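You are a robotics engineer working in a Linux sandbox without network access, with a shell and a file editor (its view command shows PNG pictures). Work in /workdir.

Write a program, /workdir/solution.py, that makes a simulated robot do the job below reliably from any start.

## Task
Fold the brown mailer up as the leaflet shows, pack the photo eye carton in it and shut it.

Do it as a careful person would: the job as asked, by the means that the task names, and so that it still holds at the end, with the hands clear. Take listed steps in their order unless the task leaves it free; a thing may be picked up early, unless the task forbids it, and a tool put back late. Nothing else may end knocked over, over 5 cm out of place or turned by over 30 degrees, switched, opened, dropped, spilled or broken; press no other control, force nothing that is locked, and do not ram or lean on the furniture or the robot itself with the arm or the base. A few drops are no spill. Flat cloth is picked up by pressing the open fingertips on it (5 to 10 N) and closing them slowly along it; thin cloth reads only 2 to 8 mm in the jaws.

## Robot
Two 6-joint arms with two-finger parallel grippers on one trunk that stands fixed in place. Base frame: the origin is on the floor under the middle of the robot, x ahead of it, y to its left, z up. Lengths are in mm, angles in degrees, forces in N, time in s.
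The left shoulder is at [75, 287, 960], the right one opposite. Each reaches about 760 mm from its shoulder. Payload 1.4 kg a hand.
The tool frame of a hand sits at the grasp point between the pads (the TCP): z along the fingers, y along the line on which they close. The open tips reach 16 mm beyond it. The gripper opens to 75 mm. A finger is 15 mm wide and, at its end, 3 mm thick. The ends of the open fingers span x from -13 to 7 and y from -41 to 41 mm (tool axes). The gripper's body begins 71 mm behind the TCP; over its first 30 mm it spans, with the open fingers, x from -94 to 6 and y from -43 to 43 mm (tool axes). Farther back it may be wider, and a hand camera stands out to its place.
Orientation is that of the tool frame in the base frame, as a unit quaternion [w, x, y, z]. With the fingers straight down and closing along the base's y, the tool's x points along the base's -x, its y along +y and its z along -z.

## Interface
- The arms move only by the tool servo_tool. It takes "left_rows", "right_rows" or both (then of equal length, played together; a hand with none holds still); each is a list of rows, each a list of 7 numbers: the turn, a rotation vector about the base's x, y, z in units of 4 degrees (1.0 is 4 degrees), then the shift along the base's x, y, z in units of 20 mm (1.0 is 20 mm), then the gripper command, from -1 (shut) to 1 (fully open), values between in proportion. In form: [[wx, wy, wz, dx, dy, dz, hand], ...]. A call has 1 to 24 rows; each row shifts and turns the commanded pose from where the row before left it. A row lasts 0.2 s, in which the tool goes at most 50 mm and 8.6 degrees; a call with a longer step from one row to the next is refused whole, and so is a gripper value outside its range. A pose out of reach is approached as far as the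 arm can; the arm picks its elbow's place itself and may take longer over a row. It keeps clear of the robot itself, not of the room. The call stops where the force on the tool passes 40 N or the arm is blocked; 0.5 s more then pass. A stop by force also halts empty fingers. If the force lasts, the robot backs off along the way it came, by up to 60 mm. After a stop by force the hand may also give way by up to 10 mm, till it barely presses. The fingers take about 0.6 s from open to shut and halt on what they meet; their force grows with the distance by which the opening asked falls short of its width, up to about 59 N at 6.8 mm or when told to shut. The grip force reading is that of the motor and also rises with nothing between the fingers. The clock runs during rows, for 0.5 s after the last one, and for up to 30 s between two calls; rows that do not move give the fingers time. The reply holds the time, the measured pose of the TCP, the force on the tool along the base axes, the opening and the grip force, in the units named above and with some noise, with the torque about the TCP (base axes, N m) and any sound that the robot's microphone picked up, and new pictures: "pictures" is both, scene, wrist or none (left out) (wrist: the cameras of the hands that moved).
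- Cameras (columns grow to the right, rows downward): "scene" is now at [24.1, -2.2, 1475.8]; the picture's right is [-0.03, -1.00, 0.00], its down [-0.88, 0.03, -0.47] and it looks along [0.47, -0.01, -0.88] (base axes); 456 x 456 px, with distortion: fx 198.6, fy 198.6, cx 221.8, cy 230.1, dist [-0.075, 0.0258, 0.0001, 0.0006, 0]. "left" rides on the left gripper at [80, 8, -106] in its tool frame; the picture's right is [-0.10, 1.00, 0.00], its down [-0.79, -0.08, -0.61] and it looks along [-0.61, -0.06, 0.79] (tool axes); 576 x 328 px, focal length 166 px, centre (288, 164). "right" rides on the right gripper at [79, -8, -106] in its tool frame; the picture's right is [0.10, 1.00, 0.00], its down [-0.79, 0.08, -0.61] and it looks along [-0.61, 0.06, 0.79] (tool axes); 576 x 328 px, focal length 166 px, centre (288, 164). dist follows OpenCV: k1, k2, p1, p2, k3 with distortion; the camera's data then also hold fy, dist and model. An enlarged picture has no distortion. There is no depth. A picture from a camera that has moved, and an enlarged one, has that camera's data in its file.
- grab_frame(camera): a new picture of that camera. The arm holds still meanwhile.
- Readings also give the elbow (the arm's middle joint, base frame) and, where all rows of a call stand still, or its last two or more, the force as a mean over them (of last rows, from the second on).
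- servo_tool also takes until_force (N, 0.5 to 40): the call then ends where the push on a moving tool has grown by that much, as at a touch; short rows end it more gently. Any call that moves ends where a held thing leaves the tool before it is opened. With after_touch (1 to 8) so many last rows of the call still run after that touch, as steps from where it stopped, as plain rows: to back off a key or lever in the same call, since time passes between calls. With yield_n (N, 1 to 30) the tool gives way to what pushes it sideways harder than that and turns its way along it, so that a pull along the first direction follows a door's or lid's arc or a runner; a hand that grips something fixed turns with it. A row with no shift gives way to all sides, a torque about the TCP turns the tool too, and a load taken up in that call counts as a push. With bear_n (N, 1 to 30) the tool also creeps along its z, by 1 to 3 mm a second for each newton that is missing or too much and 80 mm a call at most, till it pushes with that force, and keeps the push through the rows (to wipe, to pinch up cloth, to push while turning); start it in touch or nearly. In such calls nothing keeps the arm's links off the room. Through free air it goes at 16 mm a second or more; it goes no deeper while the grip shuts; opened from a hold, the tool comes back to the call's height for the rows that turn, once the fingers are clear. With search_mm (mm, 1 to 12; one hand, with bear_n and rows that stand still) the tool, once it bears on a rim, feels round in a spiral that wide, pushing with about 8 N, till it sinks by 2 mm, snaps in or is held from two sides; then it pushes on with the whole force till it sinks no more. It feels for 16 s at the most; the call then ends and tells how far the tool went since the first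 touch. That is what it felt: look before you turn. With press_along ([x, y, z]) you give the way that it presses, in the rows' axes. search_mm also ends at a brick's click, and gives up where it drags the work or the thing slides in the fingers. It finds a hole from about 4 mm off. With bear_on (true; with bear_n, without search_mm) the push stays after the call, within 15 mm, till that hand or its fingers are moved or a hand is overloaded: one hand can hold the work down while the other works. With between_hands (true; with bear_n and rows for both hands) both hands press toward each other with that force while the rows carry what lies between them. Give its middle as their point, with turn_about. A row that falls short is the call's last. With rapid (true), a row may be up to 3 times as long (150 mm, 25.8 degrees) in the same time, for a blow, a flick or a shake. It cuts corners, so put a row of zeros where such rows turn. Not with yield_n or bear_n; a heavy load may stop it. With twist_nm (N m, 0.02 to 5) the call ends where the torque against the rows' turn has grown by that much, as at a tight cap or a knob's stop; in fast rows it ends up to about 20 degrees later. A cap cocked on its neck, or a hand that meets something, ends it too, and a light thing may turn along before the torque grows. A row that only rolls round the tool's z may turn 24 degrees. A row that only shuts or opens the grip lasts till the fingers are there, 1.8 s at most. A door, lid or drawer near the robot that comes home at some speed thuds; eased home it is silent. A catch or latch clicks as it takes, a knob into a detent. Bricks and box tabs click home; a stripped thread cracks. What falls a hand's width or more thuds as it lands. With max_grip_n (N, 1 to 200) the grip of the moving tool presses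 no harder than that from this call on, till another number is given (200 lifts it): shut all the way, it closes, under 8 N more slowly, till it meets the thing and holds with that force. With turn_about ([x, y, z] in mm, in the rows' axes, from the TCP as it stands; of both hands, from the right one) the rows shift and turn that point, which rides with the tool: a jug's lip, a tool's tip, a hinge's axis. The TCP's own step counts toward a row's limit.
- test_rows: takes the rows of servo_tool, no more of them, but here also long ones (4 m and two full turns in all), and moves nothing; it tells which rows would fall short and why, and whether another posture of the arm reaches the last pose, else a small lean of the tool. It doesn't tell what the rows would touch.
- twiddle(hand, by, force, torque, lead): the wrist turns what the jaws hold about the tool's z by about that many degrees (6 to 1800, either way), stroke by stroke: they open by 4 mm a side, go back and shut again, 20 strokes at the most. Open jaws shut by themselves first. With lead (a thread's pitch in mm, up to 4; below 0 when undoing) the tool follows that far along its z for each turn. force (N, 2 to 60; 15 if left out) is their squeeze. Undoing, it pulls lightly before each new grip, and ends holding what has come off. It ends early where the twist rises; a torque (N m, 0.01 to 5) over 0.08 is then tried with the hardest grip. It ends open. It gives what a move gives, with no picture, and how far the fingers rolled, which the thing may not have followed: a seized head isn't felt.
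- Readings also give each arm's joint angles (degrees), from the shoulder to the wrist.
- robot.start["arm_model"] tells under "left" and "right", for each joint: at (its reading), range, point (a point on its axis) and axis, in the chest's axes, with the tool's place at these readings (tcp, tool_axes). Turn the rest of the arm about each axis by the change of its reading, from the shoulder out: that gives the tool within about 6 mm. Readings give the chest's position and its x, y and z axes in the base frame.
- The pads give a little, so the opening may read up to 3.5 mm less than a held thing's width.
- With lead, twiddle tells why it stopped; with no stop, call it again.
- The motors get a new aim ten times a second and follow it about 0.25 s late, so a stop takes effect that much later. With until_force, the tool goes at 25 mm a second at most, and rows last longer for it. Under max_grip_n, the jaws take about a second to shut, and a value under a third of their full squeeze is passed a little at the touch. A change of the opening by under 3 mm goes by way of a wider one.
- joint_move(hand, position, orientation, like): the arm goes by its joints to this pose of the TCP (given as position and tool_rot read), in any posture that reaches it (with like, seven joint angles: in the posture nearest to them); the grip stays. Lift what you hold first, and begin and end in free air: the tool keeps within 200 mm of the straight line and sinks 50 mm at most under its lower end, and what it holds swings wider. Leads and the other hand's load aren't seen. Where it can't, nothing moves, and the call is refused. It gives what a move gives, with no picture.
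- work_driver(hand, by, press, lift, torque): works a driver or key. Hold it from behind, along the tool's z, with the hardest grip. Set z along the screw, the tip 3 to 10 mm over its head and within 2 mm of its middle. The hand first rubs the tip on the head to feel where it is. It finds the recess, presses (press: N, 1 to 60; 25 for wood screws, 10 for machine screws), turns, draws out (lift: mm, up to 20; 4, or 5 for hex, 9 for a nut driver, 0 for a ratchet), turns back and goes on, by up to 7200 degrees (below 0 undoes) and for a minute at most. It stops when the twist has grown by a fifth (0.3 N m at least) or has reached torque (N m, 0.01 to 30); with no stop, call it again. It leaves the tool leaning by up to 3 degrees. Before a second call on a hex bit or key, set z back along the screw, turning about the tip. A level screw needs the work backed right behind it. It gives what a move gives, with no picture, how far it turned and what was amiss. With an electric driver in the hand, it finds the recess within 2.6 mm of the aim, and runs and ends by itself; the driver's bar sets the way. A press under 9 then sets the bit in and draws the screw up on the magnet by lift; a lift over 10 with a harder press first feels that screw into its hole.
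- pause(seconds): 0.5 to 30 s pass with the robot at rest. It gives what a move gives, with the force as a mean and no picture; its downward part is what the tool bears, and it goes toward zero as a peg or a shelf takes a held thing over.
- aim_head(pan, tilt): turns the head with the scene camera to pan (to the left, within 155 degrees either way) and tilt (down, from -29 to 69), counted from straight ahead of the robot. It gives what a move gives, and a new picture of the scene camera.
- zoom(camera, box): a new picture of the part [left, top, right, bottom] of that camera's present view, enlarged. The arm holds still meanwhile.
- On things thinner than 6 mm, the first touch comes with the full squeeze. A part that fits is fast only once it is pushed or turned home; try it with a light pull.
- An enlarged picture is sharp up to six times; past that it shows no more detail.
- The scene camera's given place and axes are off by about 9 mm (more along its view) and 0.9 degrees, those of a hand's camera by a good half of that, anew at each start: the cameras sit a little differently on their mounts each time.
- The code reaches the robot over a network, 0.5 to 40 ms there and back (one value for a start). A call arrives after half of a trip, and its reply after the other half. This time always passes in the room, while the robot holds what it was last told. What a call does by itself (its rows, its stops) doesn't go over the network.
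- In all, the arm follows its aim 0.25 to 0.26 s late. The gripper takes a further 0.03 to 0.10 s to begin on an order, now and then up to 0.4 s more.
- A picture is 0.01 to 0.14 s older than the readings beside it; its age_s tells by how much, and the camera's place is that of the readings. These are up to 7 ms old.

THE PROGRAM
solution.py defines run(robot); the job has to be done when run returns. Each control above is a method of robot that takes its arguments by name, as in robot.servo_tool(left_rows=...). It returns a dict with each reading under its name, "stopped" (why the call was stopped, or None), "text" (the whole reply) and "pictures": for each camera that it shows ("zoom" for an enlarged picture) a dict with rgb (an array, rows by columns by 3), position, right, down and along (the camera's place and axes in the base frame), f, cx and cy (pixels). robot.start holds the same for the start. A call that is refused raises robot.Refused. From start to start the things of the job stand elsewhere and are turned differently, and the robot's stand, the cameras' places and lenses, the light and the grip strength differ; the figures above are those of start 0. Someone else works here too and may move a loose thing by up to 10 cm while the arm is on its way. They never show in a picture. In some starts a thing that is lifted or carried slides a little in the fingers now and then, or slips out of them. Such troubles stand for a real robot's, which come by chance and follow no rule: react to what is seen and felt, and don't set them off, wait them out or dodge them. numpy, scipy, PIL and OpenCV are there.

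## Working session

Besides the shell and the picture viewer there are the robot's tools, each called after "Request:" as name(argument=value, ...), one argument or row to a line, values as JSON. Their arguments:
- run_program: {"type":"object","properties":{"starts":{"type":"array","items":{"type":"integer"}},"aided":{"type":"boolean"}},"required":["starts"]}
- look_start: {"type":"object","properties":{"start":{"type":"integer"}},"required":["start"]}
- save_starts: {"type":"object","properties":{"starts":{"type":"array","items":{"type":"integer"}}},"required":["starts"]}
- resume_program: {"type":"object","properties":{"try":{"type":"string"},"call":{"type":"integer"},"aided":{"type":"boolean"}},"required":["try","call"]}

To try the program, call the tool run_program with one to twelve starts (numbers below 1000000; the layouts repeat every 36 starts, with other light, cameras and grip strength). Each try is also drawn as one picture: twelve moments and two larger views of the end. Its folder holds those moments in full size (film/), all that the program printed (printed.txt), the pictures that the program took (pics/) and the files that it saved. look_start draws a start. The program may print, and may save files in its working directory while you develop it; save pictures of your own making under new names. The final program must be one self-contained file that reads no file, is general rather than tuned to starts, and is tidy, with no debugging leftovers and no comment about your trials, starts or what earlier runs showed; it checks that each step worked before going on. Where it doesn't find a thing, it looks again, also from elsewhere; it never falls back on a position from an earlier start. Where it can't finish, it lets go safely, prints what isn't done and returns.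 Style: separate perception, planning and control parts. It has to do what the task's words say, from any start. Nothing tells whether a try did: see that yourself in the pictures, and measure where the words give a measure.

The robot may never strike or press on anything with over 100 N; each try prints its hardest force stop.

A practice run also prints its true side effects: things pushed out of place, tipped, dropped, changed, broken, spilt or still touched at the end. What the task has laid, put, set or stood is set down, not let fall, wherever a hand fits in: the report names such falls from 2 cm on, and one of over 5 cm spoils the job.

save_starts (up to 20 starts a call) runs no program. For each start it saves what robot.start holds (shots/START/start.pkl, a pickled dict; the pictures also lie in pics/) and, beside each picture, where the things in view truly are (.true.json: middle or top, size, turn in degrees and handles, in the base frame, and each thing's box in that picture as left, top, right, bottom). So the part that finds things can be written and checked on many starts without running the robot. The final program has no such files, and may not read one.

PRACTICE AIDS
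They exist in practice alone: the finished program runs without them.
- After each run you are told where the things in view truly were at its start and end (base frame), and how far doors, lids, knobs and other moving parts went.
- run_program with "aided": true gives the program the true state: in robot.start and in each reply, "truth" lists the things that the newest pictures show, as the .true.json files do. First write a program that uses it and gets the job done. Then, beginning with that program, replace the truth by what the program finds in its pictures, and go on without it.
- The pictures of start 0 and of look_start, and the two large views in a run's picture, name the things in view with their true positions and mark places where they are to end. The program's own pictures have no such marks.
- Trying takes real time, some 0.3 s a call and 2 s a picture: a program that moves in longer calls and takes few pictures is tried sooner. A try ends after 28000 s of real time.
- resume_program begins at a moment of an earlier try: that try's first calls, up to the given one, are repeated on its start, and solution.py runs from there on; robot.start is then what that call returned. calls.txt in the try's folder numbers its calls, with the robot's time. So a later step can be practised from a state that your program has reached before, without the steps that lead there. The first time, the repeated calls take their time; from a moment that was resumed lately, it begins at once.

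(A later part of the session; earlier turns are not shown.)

Request:
run_program(
  starts=[9,11,6,13,5,2],
  aided=true,
)

```text
start 9: the program ran to its end; ended at 840 s after 473 calls; force stops 0; side effects: none; picture: runs/111_start9/film.png
truly, at the start (base frame, mm): brown mailer middle [263.0, 36.0, 731.0], turned -35.0 degrees; photo eye carton middle [553.0, -154.0, 743.0], turned -144.0 degrees; brown mailer inside top [265.0, 39.0, 733.0], turned -35.0 degrees; brown mailer back wall middle [311.0, 104.0, 731.0], turned to -0.0 degrees (shut 90.0, open 0.0); brown mailer lid middle [358.0, 170.0, 731.0], turned to -0.0 degrees (shut 90.0, open 0.0); brown mailer right back ear middle [404.0, 37.0, 731.0], turned to 0.0 degrees (shut 90.0, open 0.0); brown mailer right lid wing middle [441.0, 113.0, 731.0], turned to 0.0 degrees (shut 90.0, open 0.0); brown mailer left back ear middle [217.0, 169.0, 731.0], turned to 0.0 degrees (shut 90.0, open 0.0); brown mailer right outer wall middle [361.0, -33.0, 731.0], turned to -0.0 degrees (shut 90.0, open 0.0); brown mailer left lid wing middle [276.0, 230.0, 731.0], turned to 0.0 degrees (shut 90.0, open 0.0); brown mailer left outer wall middle [165.0, 105.0, 731.0], turned to -0.0 degrees (shut 90.0, open 0.0); brown mailer right wall top middle [385.0, -50.0, 731.0], turned to 0.0 degrees (shut 90.0, open 0.0); brown mailer front wall middle [215.0, -31.0, 731.0], turned to 0.0 degrees (shut 90.0, open 0.0); brown mailer tuck flap middle [403.0, 234.0, 731.0], turned to -0.0 degrees (shut 90.0, open 0.0); brown mailer right inner wall middle [409.0, -67.0, 731.0], turned to 0.0 degrees (shut 90.0, open 0.0); brown mailer right front ear middle [309.0, -97.0, 731.0], turned to -0.0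 degrees (shut 90.0, open 0.0)
truly, at the end (base frame, mm): brown mailer middle [377.0, 63.0, 731.0], turned -80.0 degrees; photo eye carton middle [376.0, 68.0, 746.0], turned -87.0 degrees; brown mailer inside top [381.0, 64.0, 733.0], turned -80.0 degrees; brown mailer left wall top middle [361.0, 152.0, 785.0], turned to 80.8 degrees (shut 90.0, open 0.0); brown mailer left lid wing middle [415.0, 152.0, 843.0], turned to 93.6 degrees (shut 90.0, open 0.0); brown mailer left front ear middle [330.0, 146.0, 757.0], turned to 89.5 degrees (shut 90.0, open 0.0); brown mailer left outer wall middle [361.0, 155.0, 758.0], turned to 89.5 degrees (shut 90.0, open 0.0); brown mailer left inner wall middle [362.0, 148.0, 760.0], turned to 98.3 degrees (shut 90.0, open 0.0); brown mailer left back ear middle [396.0, 158.0, 759.0], turned to 89.4 degrees (shut 90.0, open 0.0); leaflet middle [625.0, 359.0, 863.0], turned -38.0 degrees
truly, parts that move: brown mailer back wall turns from 90 (shut) to 0 (open) degrees: -0 at the start, -0.1 to 149.4 on the way, 83.5 at the end; brown mailer lid turns from 90 (shut) to 0 (open) degrees: -0 at the start, -40.2 to 14.9 on the way, -2.6 at the end; brown mailer right back ear turns from 90 (shut) to 0 (open) degrees: 0 at the start, -14.6 to 153.8 on the way, 89.4 at the end; brown mailer right lid wing turns from 90 (shut) to 0 (open) degrees: 0 at the start, -1.5 to 172 on the way, 89 at the end; brown mailer left back ear turns from 90 (shut) to 0 (open) degrees: 0 at the start, -27.6 to 150.1 on the way, 89.4 at the end; brown mailer right outer wall turns from 90 (shut) to 0 (open) degrees: -0 at the start, -0 to 90.5 on the way, 89.5 at the end; brown mailer left lid wing turns from 90 (shut) to 0 (open) degrees: 0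 at the start, 0 to 172 on the way, 93.6 at the end; brown mailer left outer wall turns from 90 (shut) to 0 (open) degrees: -0 at the start, -0 to 90.5 on the way, 89.5 at the end

start 11: the program ran to its end; ended at 451 s after 263 calls; force stops 0; side effects: none; picture: runs/111_start11/film.png
truly, at the start (base frame, mm): brown mailer middle [360.0, -55.0, 731.0], turned -55.0 degrees; photo eye carton middle [531.0, -270.0, 743.0], turned 168.0 degrees; brown mailer inside top [363.0, -53.0, 733.0], turned -55.0 degrees; brown mailer left wall top middle [273.0, 67.0, 731.0], turned to 0.0 degrees (shut 90.0, open 0.0); brown mailer left outer wall middle [290.0, 43.0, 731.0], turned to -0.0 degrees (shut 90.0, open 0.0); brown mailer left inner wall middle [256.0, 91.0, 731.0], turned to 0.0 degrees (shut 90.0, open 0.0); brown mailer left front ear middle [227.0, -8.0, 731.0], turned to -0.0 degrees (shut 90.0, open 0.0); brown mailer left back ear middle [360.0, 86.0, 731.0], turned to 0.0 degrees (shut 90.0, open 0.0); brown mailer right front ear middle [359.0, -196.0, 731.0], turned to -0.0 degrees (shut 90.0, open 0.0); brown mailer front wall middle [292.0, -103.0, 731.0], turned to 0.0 degrees (shut 90.0, open 0.0); brown mailer back wall middle [428.0, -7.0, 731.0], turned to -0.0 degrees (shut 90.0, open 0.0); brown mailer left lid wing middle [437.0, 123.0, 731.0], turned to 0.0 degrees (shut 90.0, open 0.0); brown mailer right outer wall middle [429.0, -153.0, 731.0], turned to -0.0 degrees (shut 90.0, open 0.0); brown mailer right wall top middle [446.0, -177.0, 731.0], turned to 0.0 degrees (shut 90.0, open 0.0); brown mailer right inner wall middle [463.0, -201.0, 731.0], turned to 0.0 degrees (shut 90.0, open 0.0); brown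 mailer lid middle [494.0, 40.0, 731.0], turned to -0.0 degrees (shut 90.0, open 0.0)
truly, at the end (base frame, mm): brown mailer middle [366.0, -90.0, 731.0], turned -76.0 degrees; photo eye carton middle [531.0, -270.0, 743.0], turned 168.0 degrees; brown mailer inside top [370.0, -89.0, 733.0], turned -76.0 degrees; brown mailer right front ear middle [327.0, -215.0, 756.0], turned to -29.8 degrees (shut 90.0, open 0.0); brown mailer right inner wall middle [411.0, -263.0, 732.0], turned to 0.1 degrees (shut 90.0, open 0.0); brown mailer right wall top middle [404.0, -235.0, 732.0], turned to 0.2 degrees (shut 90.0, open 0.0); brown mailer right outer wall middle [396.0, -206.0, 732.0], turned to 0.2 degrees (shut 90.0, open 0.0); brown mailer right lid wing middle [477.0, -166.0, 836.0], turned to 1.1 degrees (shut 90.0, open 0.0); brown mailer right back ear middle [462.0, -183.0, 754.0], turned to -12.6 degrees (shut 90.0, open 0.0); brown mailer front wall middle [311.0, -104.0, 758.0], turned to 88.8 degrees (shut 90.0, open 0.0); leaflet middle [609.0, 299.0, 863.0], turned -38.0 degrees; brown mailer lid middle [452.0, -68.0, 835.0], turned to 0.4 degrees (shut 90.0, open 0.0); brown mailer tuck flap middle [474.0, -62.0, 909.0], turned to -0.0 degrees (shut 90.0, open 0.0); brown mailer back wall middle [429.0, -74.0, 757.0], turned to 72.8 degrees (shut 90.0, open 0.0)
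truly, parts that move: brown mailer left wall top turns from 90 (shut) to 0 (open) degrees: 0 at the start, 0 to 0.4 on the way, 0.2 at the end; brown mailer left outer wall turns from 90 (shut) to 0 (open) degrees: -0 at the start, -0 to 0.6 on the way, 0.5 at the end; brown mailer left inner wall turns from 90 (shut) to 0 (open) degrees: 0 at the start, 0 to 0 on the way, -0 at the end; brown mailer left front ear turns from 90 (shut) to 0 (open) degrees: -0 at the start, -78.4 to -0 on the way, -39.2 at the end; brown mailer left back ear turns from 90 (shut) to 0 (open) degrees: 0 at the start, -27.8 to 153.3 on the way, 81.8 at the end; brown mailer right front ear turns from 90 (shut) to 0 (open) degrees: -0 at the start, -78.4 to -0 on the way, -29.8 at the end; brown mailer front wall turns from 90 (shut) to 0 (open) degrees: 0 at the start, -4.4 to 161.2 on the way, 88.8 at the end; brown mailer back wall turns from 90 (shut) to 0 (open) degrees: -0 at the start, -0.1 to 149.3 on the way, 72.8 at the end

start 6: the program ran to its end; ended at 919 s after 548 calls; force stops 0; side effects: none; picture: runs/111_start6/film.png
truly, at the start (base frame, mm): brown mailer middle [499.0, 119.0, 731.0], turned 18.0 degrees; photo eye carton middle [634.0, -73.0, 743.0], turned -117.0 degrees; brown mailer inside top [498.0, 122.0, 733.0], turned 18.0 degrees; brown mailer left back ear middle [365.0, 161.0, 731.0], turned to 0.0 degrees (shut 90.0, open 0.0); brown mailer left inner wall middle [329.0, 63.0, 731.0], turned to 0.0 degrees (shut 90.0, open 0.0); brown mailer left wall top middle [357.0, 72.0, 731.0], turned to 0.0 degrees (shut 90.0, open 0.0); brown mailer left outer wall middle [385.0, 81.0, 731.0], turned to -0.0 degrees (shut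 90.0, open 0.0); brown mailer left lid wing middle [352.0, 245.0, 731.0], turned to 0.0 degrees (shut 90.0, open 0.0); brown mailer back wall middle [474.0, 198.0, 731.0], turned to -0.0 degrees (shut 90.0, open 0.0); brown mailer left front ear middle [416.0, 5.0, 731.0], turned to -0.0 degrees (shut 90.0, open 0.0); brown mailer lid middle [448.0, 275.0, 731.0], turned to -0.0 degrees (shut 90.0, open 0.0); brown mailer tuck flap middle [424.0, 349.0, 731.0], turned to -0.0 degrees (shut 90.0, open 0.0); brown mailer front wall middle [525.0, 40.0, 731.0], turned to 0.0 degrees (shut 90.0, open 0.0); brown mailer right lid wing middle [544.0, 307.0, 731.0], turned to 0.0 degrees (shut 90.0, open 0.0); brown mailer right back ear middle [583.0, 232.0, 731.0], turned to 0.0 degrees (shut 90.0, open 0.0); brown mailer right outer wall middle [613.0, 156.0, 731.0], turned to -0.0 degrees (shut 90.0, open 0.0)
truly, at the end (base frame, mm): brown mailer middle [386.0, 119.0, 731.0], turned -93.0 degrees; photo eye carton middle [382.0, 101.0, 746.0], turned -93.0 degrees; brown mailer inside top [390.0, 119.0, 733.0], turned -93.0 degrees; brown mailer left lid wing middle [390.0, 201.0, 803.0], turned to 89.5 degrees (shut 90.0, open 0.0); brown mailer left front ear middle [359.0, 211.0, 757.0], turned to 89.5 degrees (shut 90.0, open 0.0); brown mailer left wall top middle [391.0, 209.0, 785.0], turned to 81.7 degrees (shut 90.0, open 0.0); brown mailer left outer wall middle [391.0, 212.0, 758.0], turned to 89.5 degrees (shut 90.0, open 0.0); brown mailer left inner wall middle [391.0, 205.0, 759.0], turned to 97.4 degrees (shut 90.0, open 0.0); brown mailer tuck flap middle [332.0, 122.0, 848.0], turned to 45.3 degrees (shut 90.0, open 0.0); brown mailer left back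 ear middle [423.0, 207.0, 757.0], turned to 89.5 degrees (shut 90.0, open 0.0); brown mailer front wall middle [329.0, 122.0, 758.0], turned to 88.5 degrees (shut 90.0, open 0.0); brown mailer lid middle [398.0, 118.0, 818.0], turned to 52.4 degrees (shut 90.0, open 0.0)
truly, parts that move: brown mailer left back ear turns from 90 (shut) to 0 (open) degrees: 0 at the start, -28.3 to 151.7 on the way, 89.5 at the end; brown mailer left inner wall turns from 90 (shut) to 0 (open) degrees: 0 at the start, 0 to 110.8 on the way, 97.4 at the end; brown mailer left wall top turns from 90 (shut) to 0 (open) degrees: 0 at the start, 0 to 98.8 on the way, 81.7 at the end; brown mailer left outer wall turns from 90 (shut) to 0 (open) degrees: -0 at the start, -4.7 to 90.5 on the way, 89.5 at the end; brown mailer left lid wing turns from 90 (shut) to 0 (open) degrees: 0 at the start, -0.1 to 172 on the way, 89.5 at the end; brown mailer back wall turns from 90 (shut) to 0 (open) degrees: -0 at the start, -5 to 149.9 on the way, 90.3 at the end; brown mailer left front ear turns from 90 (shut) to 0 (open) degrees: -0 at the start, -34.7 to 156.7 on the way, 89.5 at the end; brown mailer lid turns from 90 (shut) to 0 (open) degrees: -0 at the start, -39.7 to 86.5 on the way, 52.4 at the end

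start 13: the program ran to its end; ended at 778 s after 448 calls; force stops 0; side effects: none; picture: runs/111_start13/film.png
truly, at the start (base frame, mm): brown mailer middle [393.0, 168.0, 731.0], turned -80.0 degrees; photo eye carton middle [558.0, -59.0, 743.0], turned -128.0 degrees; brown mailer inside top [397.0, 168.0, 733.0], turned -80.0 degrees; brown mailer front wall middle [312.0, 154.0, 731.0], turned to 0.0 degrees (shut 90.0, open 0.0); brown mailer left front ear middle [293.0, 267.0, 731.0], turned to -0.0 degrees (shut 90.0, open 0.0); brown mailer left outer wall middle [373.0, 286.0, 731.0], turned to -0.0 degrees (shut 90.0, open 0.0); brown mailer left wall top middle [368.0, 315.0, 731.0], turned to 0.0 degrees (shut 90.0, open 0.0); brown mailer left inner wall middle [363.0, 344.0, 731.0], turned to 0.0 degrees (shut 90.0, open 0.0); brown mailer back wall middle [475.0, 182.0, 731.0], turned to -0.0 degrees (shut 90.0, open 0.0); brown mailer left back ear middle [454.0, 295.0, 731.0], turned to 0.0 degrees (shut 90.0, open 0.0); brown mailer right front ear middle [332.0, 41.0, 731.0], turned to -0.0 degrees (shut 90.0, open 0.0); brown mailer right outer wall middle [414.0, 49.0, 731.0], turned to -0.0 degrees (shut 90.0, open 0.0); brown mailer right wall top middle [419.0, 20.0, 731.0], turned to 0.0 degrees (shut 90.0, open 0.0); brown mailer right back ear middle [493.0, 69.0, 731.0], turned to 0.0 degrees (shut 90.0, open 0.0); brown mailer lid middle [556.0, 196.0, 731.0], turned to -0.0 degrees (shut 90.0, open 0.0); brown mailer left lid wing middle [540.0, 296.0, 731.0], turned to 0.0 degrees (shut 90.0, open 0.0)
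truly, at the end (base frame, mm): brown mailer middle [390.0, 117.0, 731.0], turned -89.0 degrees; photo eye carton middle [384.0, 96.0, 746.0], turned -89.0 degrees; brown mailer inside top [394.0, 117.0, 733.0], turned -89.0 degrees; leaflet middle [503.0, 535.0, 863.0], turned -27.0 degrees; brown mailer left wall top middle [389.0, 207.0, 785.0], turned to 82.2 degrees (shut 90.0, open 0.0); brown mailer left front ear middle [356.0, 206.0, 757.0], turned to 89.5 degrees (shut 90.0, open 0.0); brown mailer left outer wall middle [389.0, 210.0, 758.0], turned to 89.5 degrees (shut 90.0, open 0.0); brown mailer left inner wall middle [389.0, 203.0, 759.0], turned to 96.9 degrees (shut 90.0, open 0.0); brown mailer left lid wing middle [389.0, 199.0, 763.0], turned to 89.7 degrees (shut 90.0, open 0.0); brown mailer left back ear middle [420.0, 207.0, 756.0], turned to 89.5 degrees (shut 90.0, open 0.0); brown mailer front wall middle [332.0, 116.0, 758.0], turned to 88.5 degrees (shut 90.0, open 0.0); brown mailer tuck flap middle [336.0, 116.0, 757.0], turned to 88.6 degrees (shut 90.0, open 0.0); brown mailer lid middle [390.0, 117.0, 782.0], turned to 90.9 degrees (shut 90.0, open 0.0)
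truly, parts that move: brown mailer front wall turns from 90 (shut) to 0 (open) degrees: 0 at the start, -4.5 to 143.3 on the way, 88.5 at the end; brown mailer left front ear turns from 90 (shut) to 0 (open) degrees: -0 at the start, -18.5 to 158 on the way, 89.5 at the end; brown mailer left outer wall turns from 90 (shut) to 0 (open) degrees: -0 at the start, -0 to 90.5 on the way, 89.5 at the end; brown mailer left wall top turns from 90 (shut) to 0 (open) degrees: 0 at the start, 0 to 99.1 on the way, 82.2 at the end; brown mailer left inner wall turns from 90 (shut) to 0 (open) degrees: 0 at the start, 0 to 111.4 on the way, 96.9 at the end; brown mailer back wall turns from 90 (shut) to 0 (open) degrees: -0 at the start, -0.1 to 150.1 on the way, 91.4 at the end; brown mailer left back ear turns from 90 (shut) to 0 (open) degrees: 0 at the start, -28.2 to 151.3 on the way, 89.5 at the end; brown mailer right front ear turns from 90 (shut) to 0 (open) degrees: -0 at the start, -18.5 to 157.7 on the way, 89.5 at the end

start 5: the program ran to its end; ended at 881 s after 503 calls; force stops 0; side effects: none; picture: runs/111_start5/film.png
truly, at the start (base frame, mm): brown mailer middle [405.0, 133.0, 731.0], turned -58.0 degrees; photo eye carton middle [579.0, -113.0, 743.0], turned -149.0 degrees; brown mailer inside top [408.0, 135.0, 733.0], turned -58.0 degrees; brown mailer left wall top middle [326.0, 260.0, 731.0], turned to 0.0 degrees (shut 90.0, open 0.0); brown mailer left outer wall middle [342.0, 235.0, 731.0], turned to -0.0 degrees (shut 90.0, open 0.0); brown mailer left inner wall middle [311.0, 285.0, 731.0], turned to 0.0 degrees (shut 90.0, open 0.0); brown mailer left front ear middle [275.0, 188.0, 731.0], turned to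 -0.0 degrees (shut 90.0, open 0.0); brown mailer left back ear middle [414.0, 273.0, 731.0], turned to 0.0 degrees (shut 90.0, open 0.0); brown mailer front wall middle [334.0, 89.0, 731.0], turned to 0.0 degrees (shut 90.0, open 0.0); brown mailer back wall middle [475.0, 176.0, 731.0], turned to -0.0 degrees (shut 90.0, open 0.0); brown mailer left lid wing middle [493.0, 306.0, 731.0], turned to 0.0 degrees (shut 90.0, open 0.0); brown mailer lid middle [545.0, 219.0, 731.0], turned to -0.0 degrees (shut 90.0, open 0.0); brown mailer right outer wall middle [467.0, 30.0, 731.0], turned to -0.0 degrees (shut 90.0, open 0.0); brown mailer right front ear middle [395.0, -8.0, 731.0], turned to -0.0 degrees (shut 90.0, open 0.0); brown mailer right back ear middle [534.0, 78.0, 731.0], turned to 0.0 degrees (shut 90.0, open 0.0); brown mailer right wall top middle [483.0, 5.0, 731.0], turned to 0.0 degrees (shut 90.0, open 0.0)
truly, at the end (base frame, mm): brown mailer middle [364.0, 70.0, 731.0], turned -84.0 degrees; brown mailer inside top [368.0, 70.0, 733.0], turned -84.0 degrees; brown mailer left wall top middle [355.0, 159.0, 785.0], turned to 82.2 degrees (shut 90.0, open 0.0); leaflet middle [593.0, 483.0, 863.0], turned -42.0 degrees; brown mailer left front ear middle [323.0, 156.0, 757.0], turned to 89.5 degrees (shut 90.0, open 0.0); brown mailer left outer wall middle [355.0, 163.0, 758.0], turned to 89.5 degrees (shut 90.0, open 0.0); brown mailer left inner wall middle [355.0, 156.0, 759.0], turned to 96.9 degrees (shut 90.0, open 0.0); brown mailer left lid wing middle [356.0, 152.0, 763.0], turned to 88.8 degrees (shut 90.0, open 0.0); brown mailer left back ear middle [386.0, 162.0, 756.0], turned to 89.5 degrees (shut 90.0, open 0.0)
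truly, parts that move: brown mailer left wall top turns from 90 (shut) to 0 (open) degrees: 0 at the start, 0 to 98.4 on the way, 82.2 at the end; brown mailer left outer wall turns from 90 (shut) to 0 (open) degrees: -0 at the start, -0 to 90.5 on the way, 89.5 at the end; brown mailer left inner wall turns from 90 (shut) to 0 (open) degrees: 0 at the start, 0 to 111.6 on the way, 96.9 at the end; brown mailer left front ear turns from 90 (shut) to 0 (open) degrees: -0 at the start, -42.7 to 157.9 on the way, 89.5 at the end; brown mailer left back ear turns from 90 (shut) to 0 (open) degrees: 0 at the start, -25.5 to 150.2 on the way, 89.5 at the end; brown mailer front wall turns from 90 (shut) to 0 (open) degrees: 0 at the start, -4.7 to 151.6 on the way, 88.9 at the end; brown mailer back wall turns from 90 (shut) to 0 (open) degrees: -0 at the start, -0.1 to 148.8 on the way, 91.4 at the end; brown mailer left lid wing turns from 90 (shut) to 0 (open) degrees: 0 at the start, 0 to 157.7 on the way, 88.8 at the end

start 2: the program ran to its end; ended at 947 s after 555 calls; force stops 0; side effects: none; picture: runs/111_start2/film.png
truly, at the start (base frame, mm): brown mailer middle [330.0, 95.0, 731.0], turned -31.0 degrees; photo eye carton middle [527.0, -189.0, 743.0], turned -68.0 degrees; brown mailer inside top [332.0, 98.0, 733.0], turned -31.0 degrees; brown mailer back wall middle [373.0, 166.0, 731.0], turned to -0.0 degrees (shut 90.0, open 0.0); brown mailer left back ear middle [274.0, 224.0, 731.0], turned to 0.0 degrees (shut 90.0, open 0.0); brown mailer lid middle [415.0, 235.0, 731.0], turned to -0.0 degrees (shut 90.0, open 0.0); brown mailer left lid wing middle [330.0, 289.0, 731.0], turned to 0.0 degrees (shut 90.0,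 open 0.0); brown mailer left outer wall middle [227.0, 157.0, 731.0], turned to -0.0 degrees (shut 90.0, open 0.0); brown mailer left wall top middle [202.0, 173.0, 731.0], turned to 0.0 degrees (shut 90.0, open 0.0); brown mailer tuck flap middle [456.0, 302.0, 731.0], turned to -0.0 degrees (shut 90.0, open 0.0); brown mailer right back ear middle [470.0, 105.0, 731.0], turned to 0.0 degrees (shut 90.0, open 0.0); brown mailer right lid wing middle [502.0, 183.0, 731.0], turned to 0.0 degrees (shut 90.0, open 0.0); brown mailer left inner wall middle [177.0, 188.0, 731.0], turned to 0.0 degrees (shut 90.0, open 0.0); brown mailer front wall middle [287.0, 24.0, 731.0], turned to 0.0 degrees (shut 90.0, open 0.0); brown mailer right outer wall middle [432.0, 32.0, 731.0], turned to -0.0 degrees (shut 90.0, open 0.0); brown mailer left front ear middle [189.0, 85.0, 731.0], turned to -0.0 degrees (shut 90.0, open 0.0)
truly, at the end (base frame, mm): brown mailer middle [354.0, 56.0, 731.0], turned -93.0 degrees; brown mailer inside top [357.0, 56.0, 733.0], turned -93.0 degrees; brown mailer left front ear middle [327.0, 148.0, 757.0], turned to 89.5 degrees (shut 90.0, open 0.0); brown mailer left wall top middle [359.0, 146.0, 785.0], turned to 82.5 degrees (shut 90.0, open 0.0); brown mailer left outer wall middle [359.0, 150.0, 758.0], turned to 89.5 degrees (shut 90.0, open 0.0); brown mailer left inner wall middle [359.0, 143.0, 759.0], turned to 96.7 degrees (shut 90.0, open 0.0); brown mailer left lid wing middle [358.0, 138.0, 763.0], turned to 89.1 degrees (shut 90.0, open 0.0); brown mailer left back ear middle [390.0, 144.0, 756.0], turned to 89.5 degrees (shut 90.0, open 0.0); brown mailer right wall top middle [348.0, -34.0, 785.0], turned to 84.9 degrees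 (shut 90.0, open 0.0)
truly, parts that move: brown mailer back wall turns from 90 (shut) to 0 (open) degrees: -0 at the start, -0 to 150 on the way, 91.4 at the end; brown mailer left back ear turns from 90 (shut) to 0 (open) degrees: 0 at the start, -28.9 to 149.7 on the way, 89.5 at the end; brown mailer lid turns from 90 (shut) to 0 (open) degrees: -0 at the start, -37.3 to 91 on the way, 90.9 at the end; brown mailer left lid wing turns from 90 (shut) to 0 (open) degrees: 0 at the start, 0 to 172 on the way, 89.1 at the end; brown mailer left outer wall turns from 90 (shut) to 0 (open) degrees: -0 at the start, -0 to 90.5 on the way, 89.5 at the end; brown mailer left wall top turns from 90 (shut) to 0 (open) degrees: 0 at the start, 0 to 99 on the way, 82.5 at the end; brown mailer tuck flap turns from 90 (shut) to 0 (open) degrees: -0 at the start, -0.7 to 114.1 on the way, 88.6 at the end; brown mailer right back ear turns from 90 (shut) to 0 (open) degrees: 0 at the start, -13.9 to 157.1 on the way, 89.5 at the end
```

```bash
cd /workdir; for s in 9 11 6 13 5 2; do echo "--- $s"; grep -E "Trouble|GAVE|DONE|calls|!|Traceback|Error" runs/111_start$s/log.txt | grep -v click | cut -c1-220; done
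```

```text
--- 9
   #313 ! the right forearm leant on something, up to 6 N
   #314 ! the right forearm leant on something, up to 7 N
   #342 ! stopped in row 5 (left hand): the held thing left the tool; the commanded pose is now the 
Trouble in the step "shut the lid": the lid does not stay shut.
Trouble in the step "shut the lid": the hand has missed the side wall.
GAVE UP shut the lid Lo=90 B=84 lid=-3 flap=45 Lw=94 RF=90 LB=89 Ro=90 Rt=81 Ri=98 F=89 Rw=89 RB=89 Lt=81 LF=90 Li=98
calls 473 real 776s cpu 75s sim 840s
--- 11
Trouble in the step "stand the front wall up": the front wall does not stand.
Trouble in the step "fold the ears in on the left": an ear sticks out.
Trouble in the step "fold the ears in on the left": an ear sticks out.
GAVE UP fold the ears in on the left Li=-0 Ro=0 Rt=0 Ri=0 F=89 RF=-30 Lo=0 Lt=0 B=73 lid=0 Lw=-1 LF=-39 LB=82 RB=-13 flap=-0 Rw=1
calls 263 real 370s cpu 31s sim 451s
--- 6
   #408 ! right hand out of reach, approached as far as the arm can: row 7 (row 7: the arm can't tak
Trouble in the step "shut the lid": the lid does not stay shut.
Trouble in the step "shut the lid": the lid does not stay shut.
GAVE UP shut the lid B=90 lid=52 flap=45 Lw=90 Rw=90 LB=90 Lo=90 Lt=82 Ro=90 Rt=81 F=88 LF=90 RF=90 RB=90 Li=97 Ri=98
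calls 548 real 808s cpu 65s sim 919s
--- 13
DONE Lo=90 Lt=82 Li=97 F=88 B=91 Lw=90 LF=90 LB=90 Ro=90 Rt=80 Ri=99 lid=91 RF=90 RB=90 flap=89 Rw=89
calls 448 real 719s cpu 67s sim 778s
--- 5
   #356 ! the right forearm leant on something, up to 10 N
   #479 ! stopped in row 1 (right hand): the held thing left the tool; the commanded pose is now the
DONE Lo=90 Lt=82 Li=97 Lw=89 LF=90 LB=90 Ro=90 Rt=81 F=89 B=91 lid=91 RF=90 RB=89 Ri=98 flap=89 Rw=92
calls 503 real 778s cpu 70s sim 882s
--- 2
   #322 ! the right forearm leant on something, up to 5 N
   #429 ! stopped in row 1 (right hand): the held thing left the tool; the commanded pose is now the
   #431 ! stopped in row 1 (right hand): the held thing left the tool; the commanded pose is now the
   #433 ! stopped in row 1 (right hand): the held thing left the tool; the commanded pose is now the
   #439 ! stopped in row 1 (right hand): the held thing left the tool; the commanded pose is now the
   #466 ! stopped in row 1 (right hand): the held thing left the tool; the commanded pose is now the
   #479 ! stopped in row 3 (right hand): the held thing left the tool; the commanded pose is now the
Trouble in the step "shut the lid": the lid does not stay shut.
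   #529 ! stopped in row 1 (right hand): the held thing left the tool; the commanded pose is now the
DONE Lo=90 Lt=82 Li=97 B=91 lid=91 flap=89 Lw=89 Rw=89 LF=90 LB=90 Ro=90 Rt=85 Ri=94 F=88 RF=90 RB=90
calls 555 real 846s cpu 111s sim 947s
```

```bash
cd /workdir; echo 11; grep -v click runs/111_start11/log.txt | cut -c1-200 | tail -32; echo 9; sed -n '/== .* pack/,$p' runs/111_start9/log.txt | cut -c1-200; echo 6; sed -n '/== .* pack/,$p' runs/111_start6/log.txt | cut -c1-260
```

```text
11
== #50 crease_walls t77
#51 look pinch_front 0.98 err[0.3 0.4]-0.0 mv[-0. -0.]0 
#53 look slide_to_edge 0.95 err[0.4 0.6]-0.3 mv[-0. -1.]0 
#61 look slide_to_edge 0.96 err[0.3 0.8]-0.5 mv[-1.  0.]-1 
#73 look calibrate 0.97 err[0.2 0.9]-0.5 mv[-0. -1.]0 
#85 look calibrate 0.97 err[0.2 0.9]-0.5 mv[-0. -1.]0 
#102 look pinch_front 0.81 err[0.7 2. ]-0.4 mv[-3. 15.]4 F49/50
#106 look bring 0.81 err[0.3 2.6]-0.5 mv[-2. -1.]2 F53/53
#119 look crease_walls 0.91 err[0.7 1.8]-0.4 mv[2. 6.]1 F65/67 B33/33
== #119 raise_back t170
#136 look raise_back 0.87 err[0.7 1.1]-0.3 mv[2. 0.]0 F92/91 B86/86 LB-13/-13 RB-13/-13
== #136 raise_front t205
#163 look raise_front 0.12 0.77 err[0.4 0.4]0.0 mv[ 2. 14.]9 F63/63 LF-20/? RF-20/0
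Trouble in the step "stand the front wall up": the front wall does not stand.
#165 look attempt 0.77 err[0.4 0.5]0.0 mv[-0. -0.]-0 RF-20/0
#166 look pinch_front 0.77 err[0.4 0.5]0.0 mv[-0. -0.]-0 RF-20/0
#173 look pinch_front 0.84 err[0.5 0.6]-0.3 mv[ 1. -1.]0 F62/62 LF-20/0 RF-20/0
#176 look bring 0.80 err[0.5 0.9]-0.4 mv[-2. -1.]-0 F55/55 LF-20/0 RF-20/0
#204 look raise_front 0.86 err[0.3 0.8]-0.2 mv[-1.  2.]0 F73/89 LF-22/? RF-21/-39
== #204 tuck_ears_l t283
#205 look pinch_front 0.87 err[0.4 0.9]-0.2 mv[-0. -1.]0 F73/89 RF-22/-39
#212 look pinch_front 0.82 err[0.3 1.1]-0.1 mv[-4.  4.]0 F90/89 LF-23/-39
#216 look bring 0.88 err[-0.2  0.7]-0.3 mv[-1. -2.]0 F86/91 LF-23/-39
#232 look tuck_ears 0.92 err[-0.3  0.8]-0.1 mv[0. 0.]-0 B74/73 LF-37/-39 LB79/?
Trouble in the step "fold the ears in on the left": an ear sticks out.
#238 look attempt 0.91 err[0.  1.4]-0.5 mv[ 2. -0.]2 
#239 look pinch_front 0.92 err[0.1 1.5]-0.5 mv[-0. -1.]0 
#247 look pinch_front 0.85 err[0.9 0.7]-0.0 mv[ 0. -3.]-0 F89/91
#259 look tuck_ears 0.90 err[-0.1  1.2]-0.4 mv[-1.  1.]1 B73/73 LF-38/-39 LB82/?
Trouble in the step "fold the ears in on the left": an ear sticks out.
GAVE UP fold the ears in on the left Li=-0 Ro=0 Rt=0 Ri=0 F=89 RF=-30 Lo=0 Lt=0 B=73 lid=0 Lw=-1 LF=-39 LB=82 RB=-13 flap=-0 Rw=1
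calls 263 real 370s cpu 31s sim 451s
9
== #284 pack t556
#288 look bring 0.80 err[-0.2 -0.3]0.0 mv[ 1. -0.]0 F89/90
#292 look pack 0.89 err[ 0.1 -0.6]0.1 mv[-0.  0.]-0 
#293 carton carton_is_packed None None inf 
#294 carton find_carton [ 585. -285.   21.] 26 0.5 err[0.3 1.4]-0 z13 tilt0
transfer 1.2 back [ 0.2 -0.   1. ] x [ 1.  -0.  -0.2]
#299 carton reach_carton [ 587. -281.   22.] 26 1.1 err[-2.5 -1.7]0 z13 tilt0
#306 look pack 0.88 err[-0.3 -0.4]-0.0 mv[0. 0.]0 
   #313 ! the right forearm leant on something, up to 6 N
   #314 ! the right forearm leant on something, up to 7 N
#317 look pack 0.79 err[-0.1 -0.8]0.2 mv[ 2. -1.]0 
#318 carton carton_is_packed [380.  66.  92.] 48 1.6 err[ 0.7 -2.3]2 z16 tilt0
== #318 fold_wing_l t593
#319 look lean_on 0.89 err[-0.1 -1.1]0.2 mv[0. 1.]-0 
#326 look lean_on 0.72 err[-0.4 -0.5]0.4 mv[0. 1.]-0 
#327 look fold_wing 0.73 err[-0.4 -0.5]0.4 mv[0. 1.]-0 Lw0/?
   #342 ! stopped in row 5 (left hand): the held thing left the tool; the commanded pose is now the 
#347 look fold_wing 0.79 err[-0.7 -0.8]-0.1 mv[1. 1.]0 Lw95/94
== #347 fold_wing_r t634
#351 look lean_on 0.83 err[-0.4 -1.2]-0.1 mv[1. 1.]0 
#359 look lean_on 0.83 err[-0.2 -1. ]-0.0 mv[0. 1.]0 
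#360 look fold_wing 0.80 err[-0.2 -1.1]-0.1 mv[0. 1.]0 Rw-1/?
#378 look fold_wing 0.70 err[-2.3 -0.3]1.3 mv[-0.  0.]-1 Rw91/89
== #378 fold_flap t676
#395 look fold_flap 0.44 0.55 0.58 err[ -0.3 -14.1]-0.0 mv[3. 2.]-0 flap76/58
== #395 shut_lid t707
#460 look shut_lid 0.36 0.55 0.45 err[  2. 109.]0.5 mv[ 1. 18.]2 B92/? lid36/? flap92/?
Trouble in the step "shut the lid": the lid does not stay shut.
#462 look attempt 0.58 0.60 err[  2.3 109. ]0.5 mv[  -3. -109.]-0 
#463 look lean_on 0.57 err[  2.6 109.1]0.5 mv[  -3. -109.]-0 
#471 look lean_on 0.61 err[  2.9 109. ]0.3 mv[  -3. -109.]-0 B92/84 lid36/-3 flap92/45
Trouble in the step "shut the lid": the hand has missed the side wall.
GAVE UP shut the lid Lo=90 B=84 lid=-3 flap=45 Lw=94 RF=90 LB=89 Ro=90 Rt=81 Ri=98 F=89 Rw=89 RB=89 Lt=81 LF=90 Li=98
calls 473 real 776s cpu 75s sim 840s
6
== #306 pack t546
#310 look bring 0.85 err[-1.  1.]-0.3 mv[ 1. -1.]0 F89/90
#314 look pack 0.85 err[-0.7  0.8]-0.4 mv[ 1. -1.]0 
#315 carton carton_is_packed [682. -24.   2.] 26 22.9 err[-55.5   5.8]-59 z13 tilt0
#316 carton find_carton [648. -70.  60.] 26 0.9 err[ 0.6 -1.4]-1 z13 tilt0
transfer 0.9 back [ 0.7 -0.   0.7] x [ 0.7 -0.  -0.7]
#320 carton reach_carton [651. -66.  60.] 26 0.3 err[-4.5 -0.3]-0 z13 tilt0
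#329 look pack 0.81 err[-1.   0.6]-0.2 mv[ 1. -1.]0 
#341 look pack 0.81 err[-0.9  1.2]-0.2 mv[-1. -0.]-0 
#342 carton carton_is_packed [391. 105.  91.] 48 2.2 err[-0.3 -2.8]6 z16 tilt0
== #342 fold_wing_l t583
#343 look lean_on 0.83 err[-1.1  1.1]-0.2 mv[ 1. -1.]0 
#351 look lean_on 0.79 err[-0.6  0.5]-0.2 mv[ 1. -1.]0 
#352 look fold_wing 0.71 err[-0.6  0.6]-0.2 mv[ 1. -1.]0 Lw-0/?
#372 look fold_wing 0.71 err[-0.7  0.5]-0.2 mv[0. 1.]-0 Lw91/90
== #372 fold_wing_r t623
#376 look lean_on 0.78 err[-0.7  0.7]-0.3 mv[ 0. -1.]0 
#384 look lean_on 0.79 err[-0.9  1. ]-0.3 mv[ 1. -1.]0 
#385 look fold_wing 0.81 err[-0.9  0.9]-0.3 mv[ 1. -1.]0 Rw0/?
#406 look fold_wing 0.87 err[-1.1  0.7]-0.1 mv[ 1. -1.]1 Rw86/90
== #406 fold_flap t667
   #408 ! right hand out of reach, approached as far as the arm can: row 7 (row 7: the arm can't tak
#423 look fold_flap 0.34 0.50 0.62 err[ -0.9 -17.2]0.1 mv[ 0. -2.]-0 F115/89 flap77/57
== #423 shut_lid t697
#485 look shut_lid 0.36 0.59 0.71 err[-1.  1.]-0.0 mv[ 1. 13.]2 F95/88 B92/? lid51/51 flap92/45
Trouble in the step "shut the lid": the lid does not stay shut.
#487 look attempt 0.68 err[-1.   1.1]-0.0 mv[ 1. -1.]0 F95/88 flap92/45
#488 look lean_on 0.65 err[-1.   1.2]-0.0 mv[ 1. -1.]0 F95/88 flap92/45
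#496 look lean_on 0.61 err[-1.1  1.1]-0.0 mv[ 1. -1.]0 F95/88 flap92/45
#548 look shut_lid 0.76 err[-1.1  1. ]-0.2 mv[ 1. -1.]1 F95/88 B91/? lid52/52 flap92/45
Trouble in the step "shut the lid": the lid does not stay shut.
GAVE UP shut the lid B=90 lid=52 flap=45 Lw=90 Rw=90 LB=90 Lo=90 Lt=82 Ro=90 Rt=81 F=88 LF=90 RF=90 RB=90 Li=97 Ri=98
calls 548 real 808s cpu 65s sim 919s
```

```bash
cd /workdir; cat src/d_see.py
```

```text
# -------------------------------------------------------------------------------- perception

class View:
    """A picture together with the best known pose of its camera."""

    def __init__(self, picture):
        self.rgb = picture['rgb']
        self.position = np.array(picture['position'], float)
        self.rot = axes(picture['along'], np.array(picture['right'], float))
        self.focal = vec(picture['f'], picture.get('fy') or picture['f'])
        self.centre = vec(picture['cx'], picture['cy']) - 0.5
        self.dist = picture.get('dist')
        self.colours()

    def colours(self):
        """Balance the colours on the grey of the table, then mark card, cartons and gripper."""
        smooth = cv2.GaussianBlur(self.rgb.astype(np.float32), (0, 0), 0.7)
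        light = smooth.mean(2)
        warmth = (smooth[..., 0] + 8) / (smooth[..., 2] + 8)
        bright = (light > 0.6 * np.percentile(light, 97)) & (smooth[..., 1] < 1.35 * smooth[..., 0])
        coolest = np.percentile(warmth[bright], 8)
        grey = np.median(smooth[bright & (warmth < 1.12 * coolest) & (warmth > 0.95 * coolest)], 0)
        tint = smooth / grey
        red, green, blue = tint.transpose(2, 0, 1)
        self.light, self.chroma = tint.mean(2), red - blue
        self.strength = self.chroma / (red + 0.05)
        hue = (green - blue) / np.maximum(self.chroma, 1e-3)
        self.yellow = shrunk((self.strength > 0.42) & (hue > 0.68) & (hue < 1.15), 2)
        self.green = shrunk((green - red > 0.18 * green) & (green > blue) & (self.light > 0.2), 2)
        self.brown = ((self.strength > 0.15) & (self.strength < 0.72) & (hue > 0.25) & (hue < 0.95)
                      & (self.light > 0.12) & ~grown(self.yellow, 5))
        self.hidden = shrunk((self.light < 0.56) & (self.strength < 0.15), 5)

    def hide(self, centres, radii):
        """Mark what lies behind these balls as hidden."""
        mask = self.hidden.astype(np.uint8)
        for pixel, depth, radius in zip(self.pixels(centres), self.depth(centres), radii):
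            cv2.circle(mask, tuple(map(int, pixel)), int(self.focal[0] * radius / max(depth, 50)), 1, -1)
        self.hidden = (mask > 0) & ~shrunk(self.brown, 5)

    def nudge(self, change):
        self.position = self.position + change[:3]
        self.rot = from_rotvec(change[3:]) @ self.rot

    def depth(self, points):
        return (points - self.position) @ self.rot[:, 2]

    def pixels(self, points, change=None):
        position, rot = self.position, self.rot
        if change is not None:
            position, rot = position + change[:3], from_rotvec(change[3:]) @ rot
        seen = (np.asarray(points, float) - position) @ rot
        flat = seen[..., :2] / np.maximum(seen[..., 2:], 1.0)
        if self.dist is not None:
            r2 = np.minimum((flat**2).sum(-1, keepdims=True), 4.0)
            flat = flat * (1 + self.dist[0] * r2 + self.dist[1] * r2**2)
        return self.centre + self.focal * flat

    def cast(self, points, height=TABLE):
        """Where the lines of sight through these points reach this height."""
        rays = points - self.position
        return self.position + rays * (height - self.position[2]) / rays[..., 2:]

    def ground(self, pixels, height=TABLE):
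        flat = (pixels - self.centre) / self.focal
        return self.cast(self.position + np.c_[flat, np.ones(len(flat))] @ self.rot.T, height)

    def inside(self, pixels, border=3):
        return ((pixels >= border) & (pixels < vec(*self.light.shape[::-1]) - 1 - border)).all(-1)


def shrunk(mask, size):
    """The mask without its specks and hairs."""
    return cv2.morphologyEx(mask.astype(np.uint8), cv2.MORPH_OPEN, np.ones((size, size), np.uint8)) > 0


def grown(mask, size):
    return cv2.dilate(mask.astype(np.uint8), cv2.getStructuringElement(cv2.MORPH_ELLIPSE, (size, size))) > 0


def sample(image, pixels):
    grid = np.asarray(pixels, np.float32).reshape(len(pixels), -1, 2)
    values = cv2.remap(image.astype(np.float32), grid, None, cv2.INTER_LINEAR, borderMode=cv2.BORDER_REPLICATE)
    return values.reshape(pixels.shape[:-1])


def painted(shape, polygons):
    mask = np.zeros(shape, np.uint8)
    for polygon in polygons:
        cv2.fillPoly(mask, [np.round(16 * np.clip(polygon, -9e3, 9e3)).astype(np.int32)], 1, shift=4)
    return mask > 0


def peak(response, steps, reach):
    """Offset and height of the best response in each row, favouring the near ones."""
    best = np.argmax(response * (1 - 0.5 * (steps / reach) ** 2), 1).clip(1, len(steps) - 2)
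    before, at, after = (response[np.arange(len(best)), best + k] for k in (-1, 0, 1))
    fine = np.clip(0.5 * (before - after) / np.minimum(before - 2 * at + after, -1e-6), -1, 1)
    return steps[best] + (steps[1] - steps[0]) * fine, at


def robust_step(misfit, values, centre, spread, scale, share):
    """One reweighted Gauss-Newton step; gives the new values and their information matrix."""
    residual = misfit(values)
    slope = np.array([(misfit(values + 0.01 * e) - residual) / 0.01 for e in np.eye(len(values))]).T
    weight = share / (1 + (residual / scale) ** 2) ** 2 / scale**2
    information = slope.T @ (weight[:, None] * slope) + np.diag(spread**-2.0)
    pull = slope.T @ (weight * residual) + (values - centre) / spread**2
    return values - np.linalg.solve(information, pull), information


def card_ends(view, pixels, normals, reach):
    """How far along each normal the card ends, and whether it is seen to end at all."""
    steps = np.arange(-reach - 1, reach + 1.01, 0.5)
    line = pixels[:, None] + steps[:, None] * normals[:, None]
    chroma = sample(view.chroma, line)
    drop, steps, line = chroma[:, :-4] - chroma[:, 4:], steps[2:-2], line[:, 2:-2]
    drop[sample(view.hidden | view.brown, line + 3 * normals[:, None]) > 0.1] = 0
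    drop[sample(view.brown, line - 2 * normals[:, None]) < 0.5] = 0
    offset, height = peak(drop, steps, reach)
    return offset, view.inside(pixels) & (height > 0.04) & (sample(view.hidden, pixels) < 0.5)


def locate_camera(view, place, spread):
    """Correct a view's pose by the outline of the flat blank; gives the change and its covariance."""
    rim = RIM[RIM[:, 5] < 0]
    points = place.world(np.c_[rim[:, 1:3], np.full(len(rim), 2 * HALF)])
    outward = np.c_[rim[:, 3:5], np.zeros(len(rim))] @ place.rot.T
    change = np.zeros(6)
    for reach in (30, 24, 16, 10, 6, 4, 2.5, 2, 2)[0 if spread[3] > 2 else 4:]:
        pixels = view.pixels(points, change)
        along = unit(view.pixels(points + 0.5 * np.cross(EZ, outward), change) - pixels)
        normals = view.pixels(points + 0.5 * outward, change) - pixels
        normals = unit(normals - along * (normals * along).sum(1, keepdims=True))
        offset, found = card_ends(view, pixels, normals, reach)
        found &= view.depth(points) > 30
        if found.sum() < 40:
            return None

        def misfit(values):
            return ((view.pixels(points, values) - pixels) * normals).sum(1)[found] - offset[found]

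        for _ in range(3):
            change, information = robust_step(misfit, change, 0, spread, reach / 4, 0.25 if reach < 5 else 0.05)
    if (np.abs(misfit(change)) < 0.7).sum() < 110:
        return None
    view.nudge(change)
    return change, np.linalg.inv(information)


def card_faces(mailer):
    """The outlines of both faces of all panels, in the base frame."""
    poses = panel_poses(mailer.angles)
    return [mailer.place.world(np.c_[panel.outline, np.full(len(panel.outline), lift)] @ poses[name][0].T
                               + poses[name][1]) for name, panel in PANELS.items() for lift in (-HALF, HALF)]


def search_mailer(view, mailer, reach, turns, cell=4.0):
    """The place within reach at which the mailer's shadow from the camera fits the brown best."""
    half, wide = 72, 72 + int(reach / cell)
    steps = np.arange(-wide, wide + 1) * cell
    chart = np.stack([*np.meshgrid(steps, steps), np.zeros((len(steps),) * 2)], -1) + mailer.place.origin
    pixels = view.pixels(chart)
    brown = sample(view.brown, pixels) * view.inside(pixels)
    plain = sample(~(view.brown | view.hidden | grown(view.yellow, 15)), pixels) * view.inside(pixels)
    best = -np.inf, mailer.place
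    for yaw in mailer.place.yaw + turns:
        trial = mailer._replace(place=Place(*mailer.place.origin[:2], yaw))
        shadow = painted((2 * half + 1,) * 2, [(view.cast(face) - trial.place.origin)[:, :2] / cell + half
                                               for face in card_faces(trial)])
        score = cv2.matchTemplate((brown - plain).astype(np.float32), shadow.astype(np.float32), cv2.TM_CCORR)
        _, top, _, (column, row) = cv2.minMaxLoc(score)
        if top > best[0]:
            best = top, Place(*chart[row + half, column + half, :2], yaw)
    return mailer._replace(place=best[1])


def card_edges(view, mailer, rim=RIM):
    """The edges of the card that the camera can see: rows of RIM, their lifts, pixels and normals."""
    rows, lifts = np.vstack([rim, rim]), np.repeat([-HALF, HALF], len(rim))
    points = mailer.points(rows, lifts)
    pixels = view.pixels(points)
    along = unit(view.pixels(mailer.points(rows[:, :3] + rows[:, [5, 4, 3]] * vec(0, -0.5, 0.5), lifts)) - pixels)
    normals = along[:, ::-1] * vec(1, -1)
    middles = view.pixels(mailer.points(rows[:, :3] - rows[:, [5, 3, 4]] * vec(0, 1, 1)))
    normals *= np.where(((pixels - middles) * normals).sum(1) < 0, -1, 1)[:, None]
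    seen = view.inside(pixels) & (sample(view.hidden, pixels) < 0.5)
    return rows[seen], lifts[seen], pixels[seen], normals[seen]


def fit_mailer(view, mailer, spreads):
    """Refine the place and the named angles by the outline; gives the mailer and the share that fits."""
    names = list(spreads)
    start = np.r_[mailer.place.values(), [mailer.angles.get(name, 0) for name in names]]
    values, spread = start, vec(8, 8, 5, *spreads.values())

    def posed(values):
        return Mailer(Place(*values[:3]), {**mailer.angles, **dict(zip(names, values[3:]))})

    for reach in (18, 14, 10, 7, 4, 3, 2.5):
        rows, lifts, pixels, normals = card_edges(view, posed(values))
        cover = painted(view.light.shape, [view.pixels(face) for face in card_faces(posed(values))])
        outer = sample(cover, pixels + 1.8 * normals) < 0.3
        if outer.sum() < 20:
            return mailer, 0.0
        rows, lifts, pixels, normals = rows[outer], lifts[outer], pixels[outer], normals[outer]
        offset, found = card_ends(view, pixels, normals, reach)

        def misfit(values):
            return ((view.pixels(posed(values).points(rows, lifts)) - pixels) * normals).sum(1)[found] - offset[found]

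        for _ in range(2):
            values, _ = robust_step(misfit, values, start, spread, reach / 3, 0.1)
    return posed(values), (np.abs(misfit(values)) < 1.5).sum() / len(found)


def unshaded(view, mailer, points):
    """Which of these points no panel hides from the camera."""
    eye, points, seen = mailer.place.local(view.position), mailer.place.local(points), np.ones(len(points), bool)
    for index, (rot, shift) in enumerate(panel_poses(mailer.angles).values()):
        start, ends = (eye - shift) @ rot, (points - shift) @ rot
        share = start[2] / (start[2] - ends[:, 2] + 1e-9)
        cells = np.clip(start[:2] + share[:, None] * (ends - start)[:, :2] + 280, 0, 559).astype(int)
        seen &= (share < 0) | (share > 0.998) | (PANEL_CHART[cells[:, 1], cells[:, 0]] != index)
    return seen


PANEL_CHART = sum((index + 1) * ndimage.binary_erosion(painted((560, 560), [np.array(panel.outline) + 280]))
                  for index, panel in enumerate(PANELS.values())) - 1


def scan_crease(view, mailer, name, angles):
    """The angle of one crease at which the outline and the shading of the card fit best."""
    evidence = view.brown * 1.0 - ~(view.brown | view.hidden | grown(view.yellow, 15))
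    shade = np.log(cv2.GaussianBlur(view.light, (0, 0), 1.2) + 0.05)
    moving = [index for index, other in enumerate(NAMES) if hangs_on(other, name)]

    def merit(angle):
        trial = mailer.bent({name: angle})
        rows, lifts, pixels, normals = card_edges(view, trial, RIM[np.isin(RIM[:, 0], moving)])
        area = evidence[painted(evidence.shape, [view.pixels(face) for face in card_faces(trial)])].sum()
        if len(rows) == 0:
            return area
        seen = unshaded(view, trial, trial.points(rows, lifts))
        step = np.abs(sample(shade, pixels + 2 * normals) - sample(shade, pixels - 2 * normals))
        return area + 12 * (np.minimum(step / 0.15, 1) - 0.45)[seen].sum()

    return mailer.bent({name: max(angles, key=merit)})


CREASE_SCAN = {'ear': (-45, 115), 'outer': (0, 100), 'wing': (0, 130), 'flap': (-10, 110), 'lid': (-30, 95),
               'back': (0, 140), 'front': (0, 140)}


def measure_mailer(view, mailer, changed, doubtful):
    """Scan the doubtful creases, then fit the whole; gives the mailer and the share that fits."""
    for name in doubtful:
        mailer = scan_crease(view, mailer, name, np.arange(*CREASE_SCAN[name.split()[-1]], 5.0))
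    return fit_mailer(view, mailer, {name: 8.0 if name in (*changed, *doubtful) else 2.5
                                     for name in ('back', 'lid', 'front', *mailer.angles)})


def table_chart(view, middle, normal, across, along):
    """Points of the table in rows across a normal, and their pixels."""
    points = middle + across[:, None, None] * normal + along[:, None] * np.cross(normal, EZ)
    return points, view.pixels(points)


def find_edge(view, place):
    """The table's near edge, where its bright top ends above its dark side."""
    covered = grown(view.brown | view.yellow | shrunk(view.hidden, 25), 7)
    middle, across, best = place.origin + vec(70, -70, 0), np.arange(-340.0, -40), (0, None)
    for angle in np.arange(15, 76, 0.5):
        normal = vec(cos(angle), sin(angle), 0)
        _, pixels = table_chart(view, middle, normal, across, np.arange(-260, 261, 4))
        light, clear = sample(view.light, pixels), (sample(covered, pixels) < 0.1) & view.inside(pixels)
        score = (np.minimum(light[4:] - light[:-4], 0.2) * (clear[4:] & clear[:-4])).sum(1)
        if score.max() > best[0]:
            best = score.max(), Line(normal, normal @ middle + across[2 + score.argmax()])
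    return best[1] if best[0] > 2 else None


def find_leaflet(view, mailer, edge):
    """The foot of the leaflet, a little before the nearest row of its brown drawings."""
    middle = mailer.place.origin - edge.normal * edge.beyond(mailer.place.origin)
    points, pixels = table_chart(view, middle, edge.normal, np.arange(300, 620, 4), np.arange(-450, 450, 4))
    blank = grown(painted(view.light.shape, [view.pixels(face) for face in card_faces(mailer)]), 11)
    drawn = points[(sample(shrunk(view.brown & ~blank, 3), pixels) > 0.5) & view.inside(pixels)]
    if len(drawn) < 60:
        return Line(edge.normal, edge.offset + 420)

    def spread(normal):
        depths = drawn @ normal
        return np.minimum(depths - np.percentile(depths, 1), 60).mean()

    normal = min((turn(EZ, angle) @ edge.normal for angle in range(-24, 25, 2)), key=spread)
    return Line(normal, np.percentile(drawn @ normal, 1) - 38)


def find_carton(view, mask, floor=0.0):
    """The carton whose colour is marked, and by how many mm its outline misses that of the colour."""
    scale = (view.position[2] - TABLE) / view.focal[0]
    labels, count = ndimage.label(grown(mask, 2 * int(9 / scale) + 1))
    areas = ndimage.sum(mask, labels, range(count + 1))
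    if areas.max() * scale**2 < 250:
        return None, np.inf
    spots = np.argwhere(mask & (labels == areas.argmax()))[:, ::-1].astype(float)
    ground = view.ground(spots, TABLE + floor + 17)[:, :2].astype(np.float32)
    (x, y), (length, width), yaw = cv2.minAreaRect(ground)
    ways = np.array([cos(np.arange(0, 360, 10)), sin(np.arange(0, 360, 10))])
    extents, fits = (spots @ ways).max(0) + 0.8, []
    for size in Carton.SIZES:
        def misfit(values):
            corners = view.pixels(Carton(Place(*values), size, floor).corners())
            return ((corners @ ways).max(0) - extents) * scale

        fit = least_squares(misfit, (x, y, yaw + 90 * (width > length)), loss='soft_l1')
        fits.append((Carton(Place(*fit.x), size, floor), np.sqrt(np.mean(misfit(fit.x) ** 2))))
    return min(fits, key=lambda fit: fit[1])
```

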